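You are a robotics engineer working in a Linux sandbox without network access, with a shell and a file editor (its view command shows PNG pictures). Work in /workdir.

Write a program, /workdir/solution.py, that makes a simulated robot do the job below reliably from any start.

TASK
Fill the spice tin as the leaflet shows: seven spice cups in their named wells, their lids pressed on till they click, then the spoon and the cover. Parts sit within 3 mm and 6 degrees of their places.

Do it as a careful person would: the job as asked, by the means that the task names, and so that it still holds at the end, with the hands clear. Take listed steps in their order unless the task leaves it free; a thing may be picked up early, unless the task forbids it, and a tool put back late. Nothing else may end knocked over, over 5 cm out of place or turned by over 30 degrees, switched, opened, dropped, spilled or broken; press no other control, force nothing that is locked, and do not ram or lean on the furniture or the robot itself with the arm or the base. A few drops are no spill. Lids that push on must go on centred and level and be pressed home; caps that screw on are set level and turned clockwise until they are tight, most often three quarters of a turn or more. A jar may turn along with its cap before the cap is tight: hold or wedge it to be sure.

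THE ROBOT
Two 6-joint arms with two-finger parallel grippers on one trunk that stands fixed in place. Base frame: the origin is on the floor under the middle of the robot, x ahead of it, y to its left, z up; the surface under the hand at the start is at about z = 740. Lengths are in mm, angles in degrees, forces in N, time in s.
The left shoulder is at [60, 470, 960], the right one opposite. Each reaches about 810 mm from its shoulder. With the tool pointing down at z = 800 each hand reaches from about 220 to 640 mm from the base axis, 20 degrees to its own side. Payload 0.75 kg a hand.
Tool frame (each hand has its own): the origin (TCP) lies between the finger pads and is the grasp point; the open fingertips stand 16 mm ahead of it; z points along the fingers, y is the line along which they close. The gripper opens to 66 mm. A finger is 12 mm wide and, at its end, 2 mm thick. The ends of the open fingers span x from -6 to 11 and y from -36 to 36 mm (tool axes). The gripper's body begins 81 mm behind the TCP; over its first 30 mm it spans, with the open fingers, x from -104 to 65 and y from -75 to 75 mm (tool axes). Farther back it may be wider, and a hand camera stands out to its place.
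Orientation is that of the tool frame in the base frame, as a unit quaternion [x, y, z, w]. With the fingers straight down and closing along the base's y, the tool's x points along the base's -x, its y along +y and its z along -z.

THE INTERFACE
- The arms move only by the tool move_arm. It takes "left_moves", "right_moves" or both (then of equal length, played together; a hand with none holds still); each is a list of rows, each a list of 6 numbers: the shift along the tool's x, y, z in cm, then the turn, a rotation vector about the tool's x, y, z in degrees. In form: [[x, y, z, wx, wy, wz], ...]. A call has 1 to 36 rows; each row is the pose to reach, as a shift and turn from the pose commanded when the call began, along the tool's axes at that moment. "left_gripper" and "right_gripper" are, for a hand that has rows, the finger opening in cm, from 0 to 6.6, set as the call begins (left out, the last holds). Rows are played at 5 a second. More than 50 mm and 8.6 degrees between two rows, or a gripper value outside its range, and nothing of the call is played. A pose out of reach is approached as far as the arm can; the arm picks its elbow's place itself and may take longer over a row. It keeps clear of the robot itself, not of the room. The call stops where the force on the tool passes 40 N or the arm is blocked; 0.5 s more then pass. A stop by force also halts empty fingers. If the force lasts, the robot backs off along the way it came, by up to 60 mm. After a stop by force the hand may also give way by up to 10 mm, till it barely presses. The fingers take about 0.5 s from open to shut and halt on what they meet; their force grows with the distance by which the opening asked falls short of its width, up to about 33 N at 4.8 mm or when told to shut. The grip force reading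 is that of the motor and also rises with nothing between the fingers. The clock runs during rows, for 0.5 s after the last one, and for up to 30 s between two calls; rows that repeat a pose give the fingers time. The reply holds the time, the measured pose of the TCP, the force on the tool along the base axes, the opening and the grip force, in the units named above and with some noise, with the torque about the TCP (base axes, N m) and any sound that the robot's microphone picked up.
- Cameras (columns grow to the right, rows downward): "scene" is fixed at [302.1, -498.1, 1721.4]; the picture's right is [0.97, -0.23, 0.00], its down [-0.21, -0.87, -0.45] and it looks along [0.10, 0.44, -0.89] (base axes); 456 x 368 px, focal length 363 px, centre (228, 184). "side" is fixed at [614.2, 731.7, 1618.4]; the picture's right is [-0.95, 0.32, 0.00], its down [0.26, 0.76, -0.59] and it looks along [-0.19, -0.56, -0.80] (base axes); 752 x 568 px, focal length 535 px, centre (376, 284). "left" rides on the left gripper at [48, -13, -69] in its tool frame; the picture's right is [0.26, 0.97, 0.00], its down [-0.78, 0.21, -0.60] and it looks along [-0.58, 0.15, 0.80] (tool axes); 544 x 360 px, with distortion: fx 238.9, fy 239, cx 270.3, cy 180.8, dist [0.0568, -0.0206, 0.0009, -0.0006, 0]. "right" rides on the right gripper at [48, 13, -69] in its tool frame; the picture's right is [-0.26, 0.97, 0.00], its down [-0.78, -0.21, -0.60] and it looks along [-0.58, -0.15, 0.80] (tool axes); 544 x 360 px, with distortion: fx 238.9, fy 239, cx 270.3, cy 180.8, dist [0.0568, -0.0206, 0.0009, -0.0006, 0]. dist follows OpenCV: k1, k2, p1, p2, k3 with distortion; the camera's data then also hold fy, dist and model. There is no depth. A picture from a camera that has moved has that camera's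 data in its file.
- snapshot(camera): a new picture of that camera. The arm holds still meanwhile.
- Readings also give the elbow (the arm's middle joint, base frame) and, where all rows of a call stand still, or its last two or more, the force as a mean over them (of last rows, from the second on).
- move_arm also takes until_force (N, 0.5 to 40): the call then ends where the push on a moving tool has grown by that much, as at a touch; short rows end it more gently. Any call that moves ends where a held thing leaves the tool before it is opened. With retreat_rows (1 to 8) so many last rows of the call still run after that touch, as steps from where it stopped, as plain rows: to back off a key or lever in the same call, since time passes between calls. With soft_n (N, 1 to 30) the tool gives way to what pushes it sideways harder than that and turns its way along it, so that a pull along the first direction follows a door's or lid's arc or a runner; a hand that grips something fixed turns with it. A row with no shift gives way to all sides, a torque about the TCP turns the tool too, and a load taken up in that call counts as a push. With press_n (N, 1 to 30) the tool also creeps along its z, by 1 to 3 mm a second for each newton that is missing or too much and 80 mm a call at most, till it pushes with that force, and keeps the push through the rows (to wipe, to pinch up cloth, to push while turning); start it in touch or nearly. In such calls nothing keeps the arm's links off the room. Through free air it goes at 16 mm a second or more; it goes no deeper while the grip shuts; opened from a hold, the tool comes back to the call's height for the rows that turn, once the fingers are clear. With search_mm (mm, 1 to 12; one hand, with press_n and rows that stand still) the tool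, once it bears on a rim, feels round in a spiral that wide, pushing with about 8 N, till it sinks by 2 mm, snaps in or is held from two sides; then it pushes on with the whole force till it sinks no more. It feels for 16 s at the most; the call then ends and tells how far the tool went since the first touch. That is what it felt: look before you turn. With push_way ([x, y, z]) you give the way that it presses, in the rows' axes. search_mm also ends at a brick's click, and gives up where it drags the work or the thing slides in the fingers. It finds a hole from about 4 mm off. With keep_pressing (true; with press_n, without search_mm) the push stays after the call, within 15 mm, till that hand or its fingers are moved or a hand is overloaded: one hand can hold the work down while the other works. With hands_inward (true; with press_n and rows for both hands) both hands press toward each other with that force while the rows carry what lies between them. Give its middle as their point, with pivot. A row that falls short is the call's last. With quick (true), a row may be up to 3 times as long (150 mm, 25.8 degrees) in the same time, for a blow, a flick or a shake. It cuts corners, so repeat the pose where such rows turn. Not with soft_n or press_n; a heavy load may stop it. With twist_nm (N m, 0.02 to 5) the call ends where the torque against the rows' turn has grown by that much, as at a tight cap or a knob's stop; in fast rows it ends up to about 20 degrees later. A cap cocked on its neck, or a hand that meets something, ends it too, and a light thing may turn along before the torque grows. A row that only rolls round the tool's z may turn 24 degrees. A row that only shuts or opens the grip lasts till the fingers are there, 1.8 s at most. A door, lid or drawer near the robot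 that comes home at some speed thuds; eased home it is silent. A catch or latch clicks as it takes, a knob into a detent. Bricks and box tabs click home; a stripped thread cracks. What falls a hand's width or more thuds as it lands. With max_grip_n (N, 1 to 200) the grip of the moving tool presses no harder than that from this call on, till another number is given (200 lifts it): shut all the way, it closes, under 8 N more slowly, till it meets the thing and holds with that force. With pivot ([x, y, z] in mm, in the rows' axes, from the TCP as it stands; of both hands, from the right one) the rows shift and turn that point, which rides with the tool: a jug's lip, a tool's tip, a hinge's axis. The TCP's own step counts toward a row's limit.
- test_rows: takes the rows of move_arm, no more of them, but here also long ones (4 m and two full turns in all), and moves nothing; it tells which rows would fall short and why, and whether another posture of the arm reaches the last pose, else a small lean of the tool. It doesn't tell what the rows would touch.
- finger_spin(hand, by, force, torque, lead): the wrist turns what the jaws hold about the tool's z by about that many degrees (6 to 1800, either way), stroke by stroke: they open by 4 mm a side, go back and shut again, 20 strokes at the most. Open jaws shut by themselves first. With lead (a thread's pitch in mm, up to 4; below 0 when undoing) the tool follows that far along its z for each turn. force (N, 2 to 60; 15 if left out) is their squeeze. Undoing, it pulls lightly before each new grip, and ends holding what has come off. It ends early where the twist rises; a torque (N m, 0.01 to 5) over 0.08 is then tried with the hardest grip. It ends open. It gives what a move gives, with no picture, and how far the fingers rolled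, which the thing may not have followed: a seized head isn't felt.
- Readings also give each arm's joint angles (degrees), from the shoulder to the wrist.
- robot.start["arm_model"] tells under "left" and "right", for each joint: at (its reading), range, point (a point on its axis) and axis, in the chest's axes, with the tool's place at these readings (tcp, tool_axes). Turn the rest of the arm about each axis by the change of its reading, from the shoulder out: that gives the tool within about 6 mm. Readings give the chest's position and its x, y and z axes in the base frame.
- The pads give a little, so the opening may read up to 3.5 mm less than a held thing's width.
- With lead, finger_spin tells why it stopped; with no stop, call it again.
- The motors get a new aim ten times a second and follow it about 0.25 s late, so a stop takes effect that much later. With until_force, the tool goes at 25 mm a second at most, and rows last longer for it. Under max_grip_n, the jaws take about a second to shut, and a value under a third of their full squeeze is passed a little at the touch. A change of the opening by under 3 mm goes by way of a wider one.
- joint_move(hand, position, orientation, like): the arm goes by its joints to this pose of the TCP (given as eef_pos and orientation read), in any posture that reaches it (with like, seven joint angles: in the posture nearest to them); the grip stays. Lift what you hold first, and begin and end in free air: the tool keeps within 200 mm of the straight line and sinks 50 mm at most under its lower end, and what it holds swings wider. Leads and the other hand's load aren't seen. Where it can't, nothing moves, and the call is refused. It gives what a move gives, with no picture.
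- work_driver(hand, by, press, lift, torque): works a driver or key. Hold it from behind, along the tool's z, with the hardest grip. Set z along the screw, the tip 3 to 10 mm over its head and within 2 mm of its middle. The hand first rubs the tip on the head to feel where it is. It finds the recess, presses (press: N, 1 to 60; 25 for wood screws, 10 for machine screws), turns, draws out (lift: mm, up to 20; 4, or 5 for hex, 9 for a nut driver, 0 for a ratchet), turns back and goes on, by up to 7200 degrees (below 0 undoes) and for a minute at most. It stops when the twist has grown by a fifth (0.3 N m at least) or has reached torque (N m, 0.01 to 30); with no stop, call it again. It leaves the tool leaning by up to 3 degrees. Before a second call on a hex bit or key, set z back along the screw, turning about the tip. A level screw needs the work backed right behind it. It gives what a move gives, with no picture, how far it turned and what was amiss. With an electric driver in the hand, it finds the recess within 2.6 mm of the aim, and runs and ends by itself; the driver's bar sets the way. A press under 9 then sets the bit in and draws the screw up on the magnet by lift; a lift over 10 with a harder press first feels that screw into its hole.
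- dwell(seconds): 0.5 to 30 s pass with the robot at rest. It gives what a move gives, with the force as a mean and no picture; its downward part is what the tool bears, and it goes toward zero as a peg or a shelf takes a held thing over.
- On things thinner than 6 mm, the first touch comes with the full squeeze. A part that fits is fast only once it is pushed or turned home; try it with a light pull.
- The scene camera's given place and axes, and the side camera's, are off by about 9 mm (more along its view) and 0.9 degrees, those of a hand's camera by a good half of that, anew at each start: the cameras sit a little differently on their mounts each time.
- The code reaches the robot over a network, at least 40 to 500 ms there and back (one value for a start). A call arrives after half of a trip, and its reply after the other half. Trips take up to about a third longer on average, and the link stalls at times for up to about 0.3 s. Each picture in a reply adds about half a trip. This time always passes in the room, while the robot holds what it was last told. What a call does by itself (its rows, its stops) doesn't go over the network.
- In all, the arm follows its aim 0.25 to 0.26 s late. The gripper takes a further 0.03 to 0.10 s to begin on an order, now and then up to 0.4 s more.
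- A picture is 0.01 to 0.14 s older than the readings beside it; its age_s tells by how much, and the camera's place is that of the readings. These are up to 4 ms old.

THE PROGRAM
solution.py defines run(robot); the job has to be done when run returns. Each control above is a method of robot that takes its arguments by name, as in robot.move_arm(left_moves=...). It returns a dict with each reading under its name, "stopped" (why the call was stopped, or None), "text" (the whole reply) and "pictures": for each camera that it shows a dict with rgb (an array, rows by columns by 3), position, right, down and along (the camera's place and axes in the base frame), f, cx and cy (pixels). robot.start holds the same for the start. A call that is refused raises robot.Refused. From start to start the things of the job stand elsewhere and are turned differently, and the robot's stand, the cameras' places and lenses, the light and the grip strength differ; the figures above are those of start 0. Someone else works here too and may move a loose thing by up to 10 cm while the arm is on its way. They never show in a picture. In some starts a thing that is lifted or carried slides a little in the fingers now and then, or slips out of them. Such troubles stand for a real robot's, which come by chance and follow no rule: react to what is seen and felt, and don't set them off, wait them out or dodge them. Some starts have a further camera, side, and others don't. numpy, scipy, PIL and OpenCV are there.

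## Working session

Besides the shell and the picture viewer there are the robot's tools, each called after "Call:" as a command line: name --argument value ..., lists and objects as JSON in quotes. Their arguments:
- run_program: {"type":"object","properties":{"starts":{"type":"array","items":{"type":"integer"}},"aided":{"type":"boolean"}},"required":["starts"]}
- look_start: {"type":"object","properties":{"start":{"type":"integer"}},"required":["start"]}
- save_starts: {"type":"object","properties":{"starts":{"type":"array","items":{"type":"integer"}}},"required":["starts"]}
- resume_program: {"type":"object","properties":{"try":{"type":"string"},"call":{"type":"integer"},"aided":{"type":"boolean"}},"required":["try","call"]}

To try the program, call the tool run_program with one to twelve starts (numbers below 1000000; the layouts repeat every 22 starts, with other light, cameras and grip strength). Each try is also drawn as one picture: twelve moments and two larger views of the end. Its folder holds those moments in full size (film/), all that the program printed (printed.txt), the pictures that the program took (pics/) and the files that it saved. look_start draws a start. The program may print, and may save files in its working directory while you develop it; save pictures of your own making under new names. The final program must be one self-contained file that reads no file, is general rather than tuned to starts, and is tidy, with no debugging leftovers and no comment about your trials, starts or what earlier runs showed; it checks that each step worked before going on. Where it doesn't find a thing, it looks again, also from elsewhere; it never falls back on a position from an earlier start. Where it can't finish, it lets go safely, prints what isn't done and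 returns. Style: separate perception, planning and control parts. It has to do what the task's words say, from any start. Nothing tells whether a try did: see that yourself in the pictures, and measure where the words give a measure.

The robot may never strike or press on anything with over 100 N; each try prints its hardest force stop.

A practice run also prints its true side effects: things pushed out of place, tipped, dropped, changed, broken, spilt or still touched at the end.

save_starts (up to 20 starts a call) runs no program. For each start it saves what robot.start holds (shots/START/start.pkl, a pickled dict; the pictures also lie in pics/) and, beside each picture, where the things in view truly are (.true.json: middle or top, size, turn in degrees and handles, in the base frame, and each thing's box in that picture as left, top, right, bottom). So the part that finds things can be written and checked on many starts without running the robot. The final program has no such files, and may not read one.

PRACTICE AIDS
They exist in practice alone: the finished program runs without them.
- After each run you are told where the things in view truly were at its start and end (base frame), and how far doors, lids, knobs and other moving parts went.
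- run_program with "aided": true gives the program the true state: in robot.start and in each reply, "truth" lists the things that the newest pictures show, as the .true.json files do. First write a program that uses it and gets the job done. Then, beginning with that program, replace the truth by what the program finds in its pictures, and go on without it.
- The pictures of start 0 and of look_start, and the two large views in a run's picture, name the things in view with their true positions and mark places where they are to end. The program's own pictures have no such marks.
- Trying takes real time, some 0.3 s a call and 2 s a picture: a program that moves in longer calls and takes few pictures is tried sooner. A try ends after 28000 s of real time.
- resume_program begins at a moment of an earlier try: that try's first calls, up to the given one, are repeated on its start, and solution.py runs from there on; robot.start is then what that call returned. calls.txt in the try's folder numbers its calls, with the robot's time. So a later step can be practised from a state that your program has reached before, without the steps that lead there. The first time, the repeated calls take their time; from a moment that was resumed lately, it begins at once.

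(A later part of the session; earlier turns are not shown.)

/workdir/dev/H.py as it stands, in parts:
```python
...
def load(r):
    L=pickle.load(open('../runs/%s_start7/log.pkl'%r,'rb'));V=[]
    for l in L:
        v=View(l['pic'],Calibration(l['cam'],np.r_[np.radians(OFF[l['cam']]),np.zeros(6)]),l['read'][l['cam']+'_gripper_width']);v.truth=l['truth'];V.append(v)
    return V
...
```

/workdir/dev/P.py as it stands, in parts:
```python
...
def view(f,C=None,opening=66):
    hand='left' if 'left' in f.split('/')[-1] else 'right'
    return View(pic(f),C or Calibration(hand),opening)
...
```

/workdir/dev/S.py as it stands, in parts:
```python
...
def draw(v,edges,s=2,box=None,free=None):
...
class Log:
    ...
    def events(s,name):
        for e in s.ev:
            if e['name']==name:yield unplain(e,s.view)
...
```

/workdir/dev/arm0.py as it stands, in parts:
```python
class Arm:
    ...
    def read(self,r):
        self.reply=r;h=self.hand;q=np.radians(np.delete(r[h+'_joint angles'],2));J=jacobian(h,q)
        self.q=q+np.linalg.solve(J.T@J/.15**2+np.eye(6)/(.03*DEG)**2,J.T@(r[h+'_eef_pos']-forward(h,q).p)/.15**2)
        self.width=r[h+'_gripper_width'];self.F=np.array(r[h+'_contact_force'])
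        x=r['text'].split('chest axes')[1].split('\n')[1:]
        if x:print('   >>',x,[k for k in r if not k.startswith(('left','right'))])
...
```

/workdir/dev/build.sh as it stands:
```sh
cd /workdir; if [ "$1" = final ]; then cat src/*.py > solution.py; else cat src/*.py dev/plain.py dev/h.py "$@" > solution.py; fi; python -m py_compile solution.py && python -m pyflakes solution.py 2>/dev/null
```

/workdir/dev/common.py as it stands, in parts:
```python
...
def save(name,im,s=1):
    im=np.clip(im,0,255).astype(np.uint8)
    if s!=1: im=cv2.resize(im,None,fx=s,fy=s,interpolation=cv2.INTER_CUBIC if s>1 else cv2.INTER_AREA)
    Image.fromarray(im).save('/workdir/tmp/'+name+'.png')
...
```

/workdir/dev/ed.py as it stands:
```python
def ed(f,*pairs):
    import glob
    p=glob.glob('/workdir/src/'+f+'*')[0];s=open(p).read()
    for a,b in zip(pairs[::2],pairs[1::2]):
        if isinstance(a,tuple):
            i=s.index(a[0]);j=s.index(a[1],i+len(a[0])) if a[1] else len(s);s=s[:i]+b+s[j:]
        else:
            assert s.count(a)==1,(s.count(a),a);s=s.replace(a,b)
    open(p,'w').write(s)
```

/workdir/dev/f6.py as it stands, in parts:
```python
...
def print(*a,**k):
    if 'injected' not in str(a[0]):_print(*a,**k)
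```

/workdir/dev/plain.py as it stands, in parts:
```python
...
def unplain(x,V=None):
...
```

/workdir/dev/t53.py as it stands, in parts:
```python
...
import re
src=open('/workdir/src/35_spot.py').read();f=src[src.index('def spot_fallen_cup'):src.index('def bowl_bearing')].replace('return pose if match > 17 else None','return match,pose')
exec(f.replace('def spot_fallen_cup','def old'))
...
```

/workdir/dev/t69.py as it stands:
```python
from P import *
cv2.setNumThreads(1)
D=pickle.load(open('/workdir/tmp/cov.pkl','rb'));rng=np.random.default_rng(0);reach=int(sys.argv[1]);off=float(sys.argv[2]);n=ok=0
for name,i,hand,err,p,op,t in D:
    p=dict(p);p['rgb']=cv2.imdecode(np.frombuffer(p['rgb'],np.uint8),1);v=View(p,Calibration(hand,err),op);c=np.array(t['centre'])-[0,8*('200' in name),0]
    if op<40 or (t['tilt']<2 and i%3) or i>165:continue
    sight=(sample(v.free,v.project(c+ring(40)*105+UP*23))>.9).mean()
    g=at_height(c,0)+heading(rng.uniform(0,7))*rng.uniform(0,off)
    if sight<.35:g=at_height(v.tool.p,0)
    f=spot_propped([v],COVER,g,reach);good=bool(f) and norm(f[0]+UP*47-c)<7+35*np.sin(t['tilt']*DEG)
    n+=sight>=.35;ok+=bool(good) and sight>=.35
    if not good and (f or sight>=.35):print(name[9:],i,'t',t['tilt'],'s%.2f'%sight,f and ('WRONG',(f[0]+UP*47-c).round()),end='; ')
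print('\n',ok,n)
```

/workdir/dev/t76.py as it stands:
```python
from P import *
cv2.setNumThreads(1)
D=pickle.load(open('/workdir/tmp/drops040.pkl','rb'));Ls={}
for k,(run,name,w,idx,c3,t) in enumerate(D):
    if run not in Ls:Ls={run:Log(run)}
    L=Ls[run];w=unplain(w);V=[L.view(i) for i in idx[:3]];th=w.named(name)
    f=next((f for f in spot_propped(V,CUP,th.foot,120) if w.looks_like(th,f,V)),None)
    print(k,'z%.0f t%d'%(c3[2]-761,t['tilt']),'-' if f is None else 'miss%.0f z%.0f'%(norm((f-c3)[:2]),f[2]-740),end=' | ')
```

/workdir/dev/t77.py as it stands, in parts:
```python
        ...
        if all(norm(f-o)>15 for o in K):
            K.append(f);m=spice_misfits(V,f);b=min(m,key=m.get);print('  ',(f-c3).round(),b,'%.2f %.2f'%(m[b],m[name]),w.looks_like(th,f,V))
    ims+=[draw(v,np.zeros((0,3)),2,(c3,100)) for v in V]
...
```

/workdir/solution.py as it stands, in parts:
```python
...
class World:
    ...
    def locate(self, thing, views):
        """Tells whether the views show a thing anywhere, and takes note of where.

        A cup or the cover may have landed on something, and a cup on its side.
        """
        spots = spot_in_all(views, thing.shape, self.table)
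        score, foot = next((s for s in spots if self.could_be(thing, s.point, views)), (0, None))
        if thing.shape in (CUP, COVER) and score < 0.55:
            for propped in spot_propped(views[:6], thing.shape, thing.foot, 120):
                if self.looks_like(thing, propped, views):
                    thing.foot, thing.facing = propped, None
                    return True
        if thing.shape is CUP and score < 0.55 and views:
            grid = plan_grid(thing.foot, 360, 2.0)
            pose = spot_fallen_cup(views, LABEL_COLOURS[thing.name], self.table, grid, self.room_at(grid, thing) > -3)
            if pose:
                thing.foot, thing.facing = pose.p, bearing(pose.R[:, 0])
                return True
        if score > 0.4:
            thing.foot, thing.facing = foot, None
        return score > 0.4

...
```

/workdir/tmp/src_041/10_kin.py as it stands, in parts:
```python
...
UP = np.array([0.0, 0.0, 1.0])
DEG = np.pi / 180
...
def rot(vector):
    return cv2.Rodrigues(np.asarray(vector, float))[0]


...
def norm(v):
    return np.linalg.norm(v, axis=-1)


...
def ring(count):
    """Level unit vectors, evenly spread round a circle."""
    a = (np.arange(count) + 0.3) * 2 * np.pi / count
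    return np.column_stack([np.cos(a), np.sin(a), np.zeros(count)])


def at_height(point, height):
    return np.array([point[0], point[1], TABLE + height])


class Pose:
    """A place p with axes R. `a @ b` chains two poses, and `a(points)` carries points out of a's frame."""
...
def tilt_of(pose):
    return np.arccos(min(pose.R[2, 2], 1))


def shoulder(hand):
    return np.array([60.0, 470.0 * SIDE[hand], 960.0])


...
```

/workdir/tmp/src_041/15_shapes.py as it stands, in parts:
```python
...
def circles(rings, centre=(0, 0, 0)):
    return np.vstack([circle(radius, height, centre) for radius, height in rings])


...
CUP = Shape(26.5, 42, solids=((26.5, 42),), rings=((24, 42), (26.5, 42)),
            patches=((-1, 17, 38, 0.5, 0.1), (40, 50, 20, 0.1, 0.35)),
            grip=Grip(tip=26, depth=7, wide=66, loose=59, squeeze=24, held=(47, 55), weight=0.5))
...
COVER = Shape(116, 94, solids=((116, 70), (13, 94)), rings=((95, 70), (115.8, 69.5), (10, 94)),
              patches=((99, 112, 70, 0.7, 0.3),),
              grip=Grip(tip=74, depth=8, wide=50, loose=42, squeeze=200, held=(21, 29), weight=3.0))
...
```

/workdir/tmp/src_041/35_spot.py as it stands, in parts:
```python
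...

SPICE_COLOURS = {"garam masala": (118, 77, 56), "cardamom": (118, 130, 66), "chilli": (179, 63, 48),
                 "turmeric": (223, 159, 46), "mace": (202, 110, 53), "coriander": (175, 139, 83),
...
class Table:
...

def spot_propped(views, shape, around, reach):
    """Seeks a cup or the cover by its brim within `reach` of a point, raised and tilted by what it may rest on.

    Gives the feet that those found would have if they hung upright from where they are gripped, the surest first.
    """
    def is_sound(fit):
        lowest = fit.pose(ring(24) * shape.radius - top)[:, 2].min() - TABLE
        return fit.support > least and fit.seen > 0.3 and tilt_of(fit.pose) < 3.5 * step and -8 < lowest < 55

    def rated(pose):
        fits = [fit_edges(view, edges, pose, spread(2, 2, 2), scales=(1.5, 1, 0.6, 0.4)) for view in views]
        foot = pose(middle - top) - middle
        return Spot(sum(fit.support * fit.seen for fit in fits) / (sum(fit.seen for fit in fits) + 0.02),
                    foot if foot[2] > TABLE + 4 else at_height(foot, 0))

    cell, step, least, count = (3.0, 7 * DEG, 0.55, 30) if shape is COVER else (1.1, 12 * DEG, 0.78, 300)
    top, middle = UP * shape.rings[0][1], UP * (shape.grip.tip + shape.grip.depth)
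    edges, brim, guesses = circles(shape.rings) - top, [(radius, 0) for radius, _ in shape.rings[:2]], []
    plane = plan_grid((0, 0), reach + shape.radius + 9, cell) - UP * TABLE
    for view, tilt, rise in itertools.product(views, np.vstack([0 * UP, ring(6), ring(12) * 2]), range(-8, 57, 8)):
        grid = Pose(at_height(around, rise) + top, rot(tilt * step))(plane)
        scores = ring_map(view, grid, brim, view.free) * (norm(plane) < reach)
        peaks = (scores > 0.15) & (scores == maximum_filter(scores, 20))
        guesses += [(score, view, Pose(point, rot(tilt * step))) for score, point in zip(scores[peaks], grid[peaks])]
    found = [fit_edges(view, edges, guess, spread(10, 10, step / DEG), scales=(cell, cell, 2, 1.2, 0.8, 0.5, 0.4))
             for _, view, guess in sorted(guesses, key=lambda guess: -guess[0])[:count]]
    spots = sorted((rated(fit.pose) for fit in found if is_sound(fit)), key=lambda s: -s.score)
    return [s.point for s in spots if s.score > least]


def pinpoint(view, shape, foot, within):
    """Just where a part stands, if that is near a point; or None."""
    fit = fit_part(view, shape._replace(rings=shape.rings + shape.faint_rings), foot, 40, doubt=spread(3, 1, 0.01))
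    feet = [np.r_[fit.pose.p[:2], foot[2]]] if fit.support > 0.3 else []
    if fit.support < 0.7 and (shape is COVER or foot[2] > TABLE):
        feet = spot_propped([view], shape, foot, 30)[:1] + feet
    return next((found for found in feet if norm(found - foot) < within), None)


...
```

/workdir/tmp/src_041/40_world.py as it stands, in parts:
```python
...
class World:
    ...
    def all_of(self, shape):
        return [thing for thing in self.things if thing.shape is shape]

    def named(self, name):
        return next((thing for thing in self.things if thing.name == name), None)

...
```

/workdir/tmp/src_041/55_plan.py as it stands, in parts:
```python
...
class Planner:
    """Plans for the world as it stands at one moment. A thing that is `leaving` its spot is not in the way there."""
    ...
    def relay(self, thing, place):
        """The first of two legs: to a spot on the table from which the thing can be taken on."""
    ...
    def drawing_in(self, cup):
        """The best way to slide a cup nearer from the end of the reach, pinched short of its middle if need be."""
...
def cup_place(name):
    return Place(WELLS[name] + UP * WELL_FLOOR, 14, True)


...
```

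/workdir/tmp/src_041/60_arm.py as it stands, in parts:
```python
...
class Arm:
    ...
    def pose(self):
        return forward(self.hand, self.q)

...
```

```bash
cd /workdir/dev; cat > t78.py <<'E'
from P import *
L=Log('042_start4');ims=[]
src=open('/workdir/src/35_spot.py').read();s=src[src.index('def spot_propped'):src.index('def pinpoint')].replace('    spots = sorted(','    return sorted((f for f in found if is_sound(f)),key=lambda f:-f.support)\n    spots = sorted(').replace('def spot_propped','def sp');exec(s)
for i in (142,143):
    v=L.view(i);F=sp([v],COVER,np.array([480.5,256.7,778.4]),30)
    for f in F:print(i,(f.pose(UP*12)-UP*82).round(),'t%.0f'%(tilt_of(f.pose)/DEG),f.pose.R[:2,2],'%.2f %.2f'%(f.support,f.seen))
    ims.append(draw(v,F[0].pose(circles(COVER.rings)-UP*70),1))
L=Log('042_start17');e=[e for e in L.events('draw_in') if e['args'][1].name=='cardamom'][0];w=e['world'];print(w.leaflet,[(t.name,t.foot[:2].round()) for t in w.all_of(CUP)]);ims.append(draw(L.view(e['pic']),np.zeros((0,3)),1))
L=Log('042_start200');e=[e for e in L.events('draw_in') if e['args'][1].name=='chilli'][-1];w=e['world'];print(w.leaflet,[(t.name,t.foot[:2].round()) for t in w.all_of(CUP)]);ims.append(draw(L.view(e['pic']),np.zeros((0,3)),1))
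Image.fromarray(np.vstack([np.hstack(ims[:2]),np.hstack(ims[2:])])).save('/workdir/tmp/d42.png')
E
python t78.py
```

```text
142 [480. 257. 778.] t23 [-0.36  0.13] 0.91 0.61
142 [481. 257. 779.] t23 [-0.36  0.14] 0.86 0.61
142 [481. 256. 779.] t22 [-0.36  0.13] 0.80 0.60
142 [491. 252. 784.] t18 [-0.29  0.11] 0.65 0.59
142 [491. 252. 785.] t18 [-0.3   0.11] 0.65 0.59
142 [483. 253. 779.] t21 [-0.34  0.11] 0.62 0.60
142 [492. 253. 785.] t18 [-0.29  0.11] 0.61 0.59
142 [492. 253. 785.] t18 [-0.29  0.11] 0.59 0.59
142 [491. 252. 785.] t18 [-0.29  0.1 ] 0.59 0.59
143 [496. 250. 785.] t16 [-0.26  0.09] 0.63 0.38
143 [502. 266. 789.] t19 [-0.25  0.21] 0.61 0.34
143 [491. 253. 782.] t18 [-0.3   0.11] 0.61 0.41
[np.float64(703.792863318968), np.float64(-118.4219285926438), np.float64(297.5780714073562)] [('turmeric', array([474., 578.])), ('chilli', array([320., 326.])), ('coriander', array([714., 355.])), ('mustard', array([616., 276.])), ('poppy seed', array([557., 374.])), ('black salt', array([471., 288.])), ('mace', array([418., 434.])), ('cardamom', array([794., 354.]))]
[np.float64(714.9923069762475), np.float64(-194.47241948972396), np.float64(237.52758051027604)] [('coriander', array([708., 346.])), ('poppy seed', array([565., 325.])), ('mustard', array([400., 520.])), ('turmeric', array([419., 373.])), ('black salt', array([469., 237.])), ('mace', array([309., 377.])), ('chilli', array([826., 468.]))]
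```

View /workdir/tmp/d42.png

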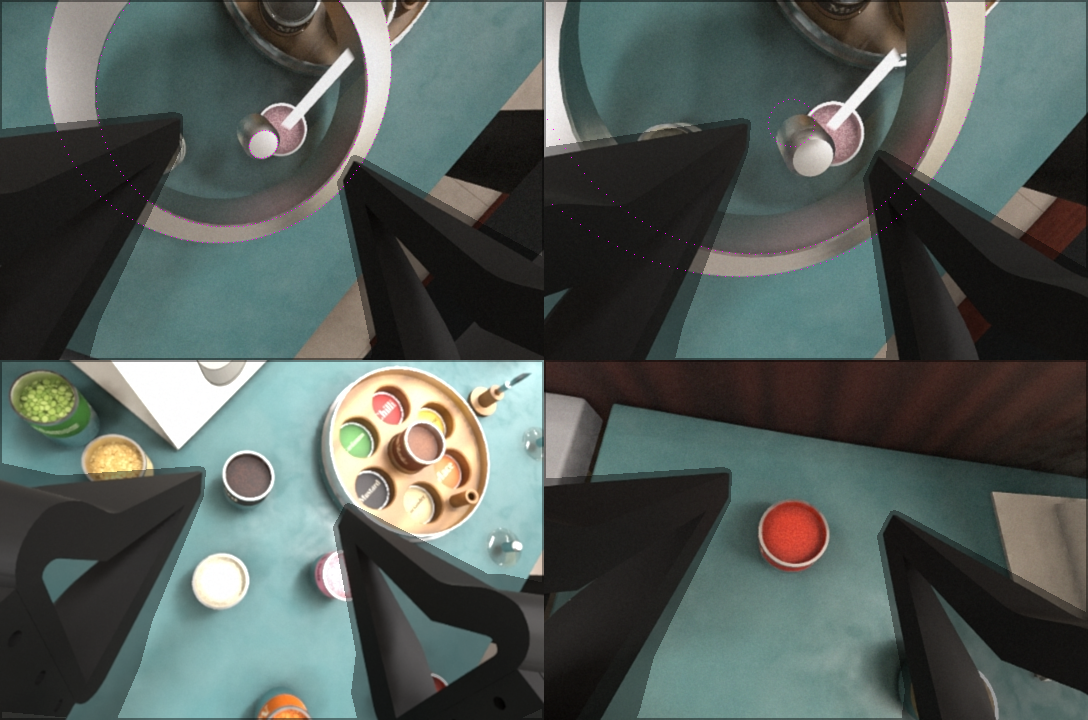

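```bash
cd /workdir/dev; cat t61.py | head -40; cat > t79.py <<'E'
from P import *
L=Log('042_start17');e=[e for e in L.events('draw_in') if e['args'][1].name=='cardamom'][0];w=e['world'];c=w.named('cardamom')
print(Planner(w).drawing_in(c).cost)
for o in list(w.things):
    if o is not c and norm(o.foot-c.foot)<250:
        w2=copy.copy(w);w2.things=[t for t in w.things if t is not o];print(o.name,Planner(w2).drawing_in(c).cost,Planner(w,leaving=o).drawing_in(c).cost)
o=w.named('coriander');l=Planner(w,leaving=o).relay(o,cup_place('coriander'));print(l.cost,l.place)
E
python t79.py
```

```text
from M import *
import collections
N=collections.Counter();bad=[]
for n in eval(sys.argv[1]):
    for w,t,pl in cases(n):
        kind='cup' if t.shape is CUP else t.name;N[kind]+=1;P=Planner(w)
        if P.direct(t,pl).cost<np.inf:continue
        pk=pickable(P,t)
        if pk and P.route(t,pl).cost<np.inf:continue
        why='nopick' if not pk else 'tow?';N[kind,why]+=1;bad.append((n,plain(w),w.things.index(t),plain(pl),why))
        if not pk:print(n,why,t.name,t.foot[:2].round(),'r%d room%d leaf%d'%(min(norm((t.foot-shoulder(h))[:2]) for h in HANDS),w.room_at(t.foot,t)-t.shape.radius,max(w.leaflet[0]-t.foot[0],w.leaflet[1]-t.foot[1],t.foot[1]-w.leaflet[2])-t.shape.radius),flush=True)
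print(N);pickle.dump(bad,open('/workdir/tmp/bad%s.pkl'%sys.argv[2],'wb'))
inf
coriander 6.9441890312310015 16.766202405485274
mustard inf inf
poppy seed inf infTraceback (most recent call last):
  File "/workdir/dev/t79.py", line 7, in <module>
    o=w.named('coriander');l=Planner(w,leaving=o).relay(o,cup_place('coriander'));print(l.cost,l.place)
                             ~~~~~~~~~~~~~~~~~~~~~~~~~~^^^^^^^^^^^^^^^^^^^^^^^^^^
  File "/workdir/src/55_plan.py", line 132, in relay
    spots, legs = self.free_spots(thing), []
                  ~~~~~~~~~~~~~~~^^^^^^^
  File "/workdir/src/55_plan.py", line 128, in free_spots
    return [foot for foot in spots if world.table.from_edge(foot) > radius + 18]
                                      ^^^^^^^^^^^^^^^^^^^^^
AttributeError: 'str' object has no attribute 'from_edge'
```

```bash
cd /workdir/dev; cat M.py | cut -c1-220; cat > t80.py <<'E'
from P import *
for n,w,i,pl,why in pickle.load(open('/workdir/tmp/bad%s.pkl'%sys.argv[1],'rb')):
    if why!='nopick':continue
    w=unplain(w);c=w.things[i];r=norm((c.foot-shoulder('left'))[:2])
    if c.shape is not CUP:print('X',c.name,end=' ');continue
    if r>766:print('far%d'%r,end=' ');continue
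    if Planner(w).drawing_in(c).cost<np.inf:print('ok',end=' ');continue
    print(n,'r%d'%r,[o.name for o in w.things if o is not c and norm(o.foot-c.foot)<170 and Planner(w,leaving=o).drawing_in(c).cost<np.inf],end=' ',flush=True)
print()
E
python t80.py 0 > ../tmp/a.txt & python t80.py 1; wait; cat ../tmp/a.txt
```

```text
from S import *
cv2.setNumThreads(1)
WW={**pickle.load(open('/workdir/tmp/worlds0.pkl','rb')),**pickle.load(open('/workdir/tmp/worlds1.pkl','rb'))}
def world(n):
    w=unplain(WW[n][0]);w.table=object.__new__(Table);w.table.outline=WW[n][1]
    for t in w.things:t.facing=None
    return w
def moved(w,t,rng,gap=10):
    while 1:
        f=t.foot+rng.uniform(50,100)*heading(rng.uniform(0,7));r=t.shape.radius;a,lo,hi=w.leaflet
        if w.room_at(f,t)>r+gap and w.table.from_edge(f)>r+5 and max(a-f[0],lo-f[1],f[1]-hi)>r+gap-4:return f
def cases(n,k=12):
    "yields (world,thing,place) with the thing moved"
    w=world(n);rng=np.random.default_rng(n);T=truth(n)
    def each(t,pl,k):
        f0=t.foot
        for f in [moved(w,t,rng) for _ in range(k)]:
            t.foot=f;yield w,t,pl
        t.foot=f0;w.take_up(t)
    for name in WELLS:
        yield from each(w.named(name),cup_place(name),k);w.filled.append(name)
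    for _ in WELLS:
        t,name=Planner(w).next_lid('left');yield from each(t,lid_place(name),k//3);w.lidded.append(name)
    w.named('spoon').facing=next(t['yaw'] for t in T if 'spoon' in t['name'])*DEG
    yield from each(w.named('spoon'),SPOON_PLACE,k);w.has_spoon=True
    yield from each(w.named('cover'),COVER_PLACE,k)
def pickable(P,t):
    return [(h,l,hd) for h in HANDS if norm((t.foot-shoulder(h))[:2])<790 for l in LEANS for hd in P.head_choices(h,t,t.foot,t.foot)[0] if P.stance_cost(h,t.shape,t.foot,hd,l,t.shape.grip.wide)<np.inf]
ok 5 r733 [] X lid ok ok 9 r759 ['coriander', 'poppy seed'] ok far779 ok far778 ok ok 
0 r759 [] far789 far770 ok 0 r719 ['coriander', 'poppy seed'] ok ok far771 ok ok 2 r765 [] ok ok ok ok ok ok ok ok ok ok ok ok 
```

```bash
cd /workdir/dev; python - <<'E'
from ed import ed
ed('35','tilt_of(fit.pose) < 3.5 * step','tilt_of(fit.pose) < 4 * step','(1.1, 12 * DEG, 0.78, 300)','(1.1, 10 * DEG, 0.78, 400)',
'''    for view, tilt, rise in itertools.product(views, np.vstack([0 * UP, ring(6), ring(12) * 2]), range(-8, 57, 8)):
        grid = Pose(at_height(around, rise) + top, rot(tilt * step))(plane)
''','''    tilts = [rot(way * step) for way in np.vstack([0 * UP, ring(6), 2 * ring(12), 3 * ring(18)])]
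    for view, tilt, rise in itertools.product(views, tilts, range(-8, 57, 8)):
        grid = Pose(at_height(around, rise) + top, tilt)(plane)
''','Pose(point, rot(tilt * step))','Pose(point, tilt)','foot, 30)[:1] + feet','foot, 30)[:1] + feet')
E
cat > t78.py <<'E'
from P import *
L=Log('042_start4')
for i in range(139,150):print(i,[f.round() for f in spot_propped([L.view(i)],COVER,np.array([480.5,256.7,778.4]),30)[:1]],end=' ')
E
python t78.py; python t76.py > ../tmp/a.txt & python t69.py 30 15 > ../tmp/b.txt; wait; cat ../tmp/a.txt; echo; cut -c1-2500 ../tmp/b.txt
```

```text
139 [array([481., 257., 779.])] 140 [array([481., 256., 778.])] 141 [array([483., 256., 779.])] 142 [array([480., 257., 778.])] 143 [array([480., 257., 779.])] 144 [array([480., 257., 778.])] 145 [array([480., 257., 778.])] 146 [array([480., 257., 778.])] 147 [array([480., 257., 779.])] 148 [array([480., 257., 778.])] 149 [array([480., 257., 778.])] 
Still running in the background as job /tmp/bash_jobs.1000/25718b1ec1bd (pid 22961).
```

```bash
cd /workdir; cat src/00_head.py src/60_arm.py; cat tmp/a.txt; echo; cut -c1-1500 tmp/b.txt
```

```text
"""Fills the spice tin as its leaflet shows: seven cups, their lids, the spoon, the cover.

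Lengths are in mm and angles in radians, unless a name says otherwise. Heights of things are counted from the table.
"""
import copy
import itertools
from collections import namedtuple
from dataclasses import dataclass

import cv2
import numpy as np
from scipy.ndimage import gaussian_filter1d, maximum_filter
from scipy.optimize import least_squares, linear_sum_assignment
from scipy.spatial.transform import Rotation



# ======================================================================================================================
# Control: one soft arm
# ======================================================================================================================

class Setback(Exception):
    """A step did not work; it may be tried again."""


class Impasse(Exception):
    """The job can't go on."""


class Arm:
    """Moves one arm so that it arrives in spite of its joints' sag and friction. All poses are calibrated ones."""

    SMALLEST_TURN = np.array([0.04, 0.08, 0.1, 0.1, 0.1, 0.3]) * DEG
    HARDEST_PULL = 14.0

    def __init__(self, robot, hand):
        self.robot, self.hand, self.calibration = robot, hand, Calibration(hand)
        self.aim = None                   # the joint angles of the pose last commanded
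        self.in_step = False              # whether the robot is known to hold that very aim
        self.bias = np.zeros((2, 6))      # what the model of sag and friction has been found to miss
        self.load = 0.0                   # the weight in the fingers, N
        self.sounds = []
        self.take(robot.start)

    def take(self, reply):
        """Keeps a reply's readings; the finely read TCP sharpens the coarsely read joint angles."""
        q = np.radians(np.delete(reply[self.hand + "_joint angles"], 2))
        J, miss = jacobian(self.hand, q), reply[self.hand + "_eef_pos"] - forward(self.hand, q).p
        self.reading = q + np.linalg.solve(J.T @ J + np.eye(6) * (5 / DEG) ** 2, J.T @ miss)
        self.opening = reply[self.hand + "_gripper_width"]
        self.force = np.array(reply[self.hand + "_contact_force"])
        if reply.get("heard"):
            self.sounds.append(str(reply["heard"]))

    @property
    def q(self):
        return self.reading + self.calibration.offset

    @property
    def pose(self):
        return forward(self.hand, self.q)

    def heard(self, sound):
        return any(sound in heard for heard in self.sounds)

    def look(self):
        return View(self.robot.snapshot(camera=self.hand)["pictures"][self.hand], self.calibration, self.opening)

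    def get_in_step(self):
        """Rows count from the commanded pose, which only a move to an absolute pose makes known. Needs free air."""
        if not self.in_step:
            pose = forward(self.hand, self.reading).shifted(5 * UP)
            aim = inverse(self.hand, pose)
            self.take(self.robot.joint_move(hand=self.hand, position=pose.p.tolist(),
                                            orientation=Rotation.from_matrix(pose.R).as_quat().tolist(),
                                            like=np.insert(aim / DEG, 2, 0).tolist()))
            self.aim, self.in_step = aim, True

    def play(self, aims, opening=None, **options):
        """Commands a list of joint aims, cut into rows and calls of lawful length."""
        steps = []
        for a, b in zip([self.aim] + list(aims), aims):
            step = forward(self.hand, a).step_to(forward(self.hand, b))
            count = int(max(norm(step[:3]) / 44, norm(step[3:]) / (7.5 * DEG))) + 1
            steps += list(np.linspace(a, b, count + 1)[1:])
        if opening is not None:
            options[self.hand + "_gripper"] = opening / 10
        for part in np.array_split(steps, (len(steps) + 35) // 36):
            origin = forward(self.hand, self.aim)
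            rows = [origin.step_to(forward(self.hand, q)) / np.repeat([10, DEG], 3) for q in part]
            reply = self.robot.move_arm(**{self.hand + "_moves": np.round(rows, 5).tolist()}, **options)
            self.take(reply)
            self.aim = part[-1]
            if reply["stopped"]:
                self.aim, self.in_step = self.reading, False
                raise Setback("the move stopped: %s" % reply["stopped"])

    def bend(self, q, force, point=(0, 0, 0)):
        """How far the joints give to a force on the tool."""
        return jacobian(self.hand, q, point).T @ force / STIFFNESS

    def lag(self, q):
        """How far each joint sags, and how far it trails its aim through friction."""
        arm_lever = (2 * UPPER_ARM * np.sin(q[1] + UPPER_ARM_BEND) + 1.2 * FOREARM * np.sin(q[1] + q[2])
                     + 77 * np.sin(q[1] + q[2] + q[4])) / 1000
        hand_lever = np.sin(q[1] + q[2]) * np.sin(q[3]) * np.sin(q[4])
        sag = np.array([0, 1.63 * arm_lever, 0.53, -0.6 * hand_lever, 0, 0]) * DEG + self.bend(q, -self.load * UP)
        return sag, np.array([0.31, 0.14 + 0.87 * arm_lever, 0.45, 0.13, 0.12, 0.3]) * DEG

    def follow(self, path, learn=True, **options):
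        """Goes along a list of joint angles. `learn` is for moves that end in free air.

        A joint that turns is aimed ahead by its friction; one that is to stay is aimed where it is.
        """
        goal, way, aims = self.reading, np.zeros(6), []
        for q in np.array(path) - self.calibration.offset:
            turns = (abs(q - goal) > self.SMALLEST_TURN) | ((q - goal) * way > 0)
            way, goal = np.where(turns, np.sign(q - goal), way), np.where(turns, q, goal)
            sag, trail = self.lag(goal) + self.bias
            aims.append(goal - sag + trail * way)
        self.play(aims, **options)
        if learn:
            self.bias += 0.06 * np.clip(self.reading - goal, -0.5 * DEG, 0.5 * DEG) * [abs(way), -way]

    def line(self, goal, step=20, **options):
        self.follow(straight_path(self.hand, self.pose, goal, step), **options)

    def travel(self, goal, **options):
        self.follow(travel_path(self.hand, self.pose, goal), **options)

    def settle(self, goal, within, point=(0, 0, 0)):
        """Goes to a pose, and corrects until a point that rides with the tool is that near its place."""
        for _ in range(3):
            self.line(goal)
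            if norm((self.pose(point) - goal(point)) * [1, 1, 0.3]) < within:
                break

    def lower(self, goal, slack=3):
        """Goes down to a pose in short steps, unless something is in the way. Tells how far short the tool stays."""
        drop = self.pose.p[2] - goal.p[2]
        for left in np.linspace(drop, 0, int(abs(drop) / 11) + 2)[1:]:
            self.line(goal.shifted(UP * left), step=5, learn=False)
            if self.pose.p[2] - goal.p[2] > left + slack:
                break
        return self.pose.p[2] - goal.p[2]

    def press(self, force):
        """Adds to the downward push."""
        self.play([self.aim + self.bend(self.q, -force * UP)] * 2)

    def drag(self, shift):
        """Slides a heavy thing over the table, pulling the harder the farther the tool stays behind."""
        start, pull = self.pose, np.zeros(3)
        for share in [*np.linspace(0, 1, int(norm(shift) / 10) + 2)[1:], 1, 1]:
            goal = start.shifted(share * shift)
            q = inverse(self.hand, goal)
            self.follow([q + self.bend(q, pull)] * 2, learn=False)
            J = jacobian(self.hand, q)[:2]
            pull[:2] += 0.7 * np.linalg.solve(J / STIFFNESS @ J.T, (goal.p - self.pose.p)[:2])
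            pull *= self.HARDEST_PULL / max(norm(pull), self.HARDEST_PULL)

    def relax(self):
        """Takes any push off, so that the tool stays where it is."""
        self.follow([self.q] * 2, learn=False)

    def set_fingers(self, opening, squeeze=200):
        self.play([self.aim], opening=opening, max_grip_n=squeeze)

19 119 t 16 s0.35 []; 200 163 t 13 s0.35 []; 
 180 182
```

```bash
cd /workdir; for i in $(seq 55); do pgrep -f t76.py >/dev/null || break; sleep 10; done; cat tmp/a.txt
```

```text
0 z18 t0 miss1 z21 | 1 z11 t39 miss8 z9 | 2 z4 t0 miss1 z0 | 3 z46 t0 miss0 z47 | 4 z12 t25 miss5 z12 | 5 z6 t90 - | 6 z4 t0 miss1 z5 | 7 z14 t72 - | 8 z15 t66 - | 9 z0 t180 - | 10 z46 t0 miss1 z47 | 11 z6 t90 - | 12 z12 t89 - | 13 z4 t0 miss2 z5 | 14 z21 t34 miss7 z20 | 15 z9 t74 - | 16 z46 t0 miss0 z47 | 17 z6 t90 - | 18 z18 t0 miss1 z19 | 19 z15 t41 - | 20 z6 t90 - | 21 z13 t29 miss5 z14 | 22 z15 t41 - | 23 z11 t51 miss66 z4 | 24 z6 t90 - | 25 z46 t0 miss1 z47 | 26 z18 t0 miss0 z20 | 27 z15 t39 miss7 z13 | 28 z4 t0 miss1 z5 | 29 z4 t0 miss1 z4 | 30 z6 t90 - | 31 z13 t27 - | 32 z15 t68 - | 33 z6 t90 - | 34 z15 t43 - | 
```

```bash
cd /workdir/dev; python - <<'E'
from ed import ed
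ed('40','if thing.shape in (CUP, COVER) and score < 0.55:','if thing.shape in (CUP, COVER) and thing.facing is None and score < 0.55:')
E
cd ..; sh dev/build.sh final; python dev/lint.py; awk 'length>120{print FILENAME": "FNR}' solution.py; grep -n -i -E "truth|open\(|pickle|say\(|debug|start[0-9 ]+[0-9]|trial|import " solution.py; cp -r src tmp/src_043; cd dev; (timeout 500 python t12.py "range(0,22,2)" > ../tmp/a.txt & timeout 500 python t12.py "range(1,22,2)" > ../tmp/b.txt; wait); grep -c "" ../tmp/a.txt ../tmp/b.txt; grep -E "FAIL|!!|Error" ../tmp/a.txt ../tmp/b.txt | cut -c1-200
```

```text
unused []
undefined ['setback', 'trouble']
1976 lines
5:import copy
6:import itertools
7:from collections import namedtuple
8:from dataclasses import dataclass
10:import cv2
11:import numpy as np
12:from scipy.ndimage import gaussian_filter1d, maximum_filter
13:from scipy.optimize import least_squares, linear_sum_assignment
14:from scipy.spatial.transform import Rotation
576:        trial, tin = Calibration(calibration.hand, (x * doubt)[:12]), guess.nudged((x * doubt)[12:])
577:        return np.concatenate([weight @ tin.step_to(trial.camera(q) @ pose) for q, pose, weight in tins]
578:                              + [weight @ Pose().step_to(trial.mount @ pose) for _, pose, weight in tools] + [x])
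../tmp/a.txt:11
../tmp/b.txt:11
```

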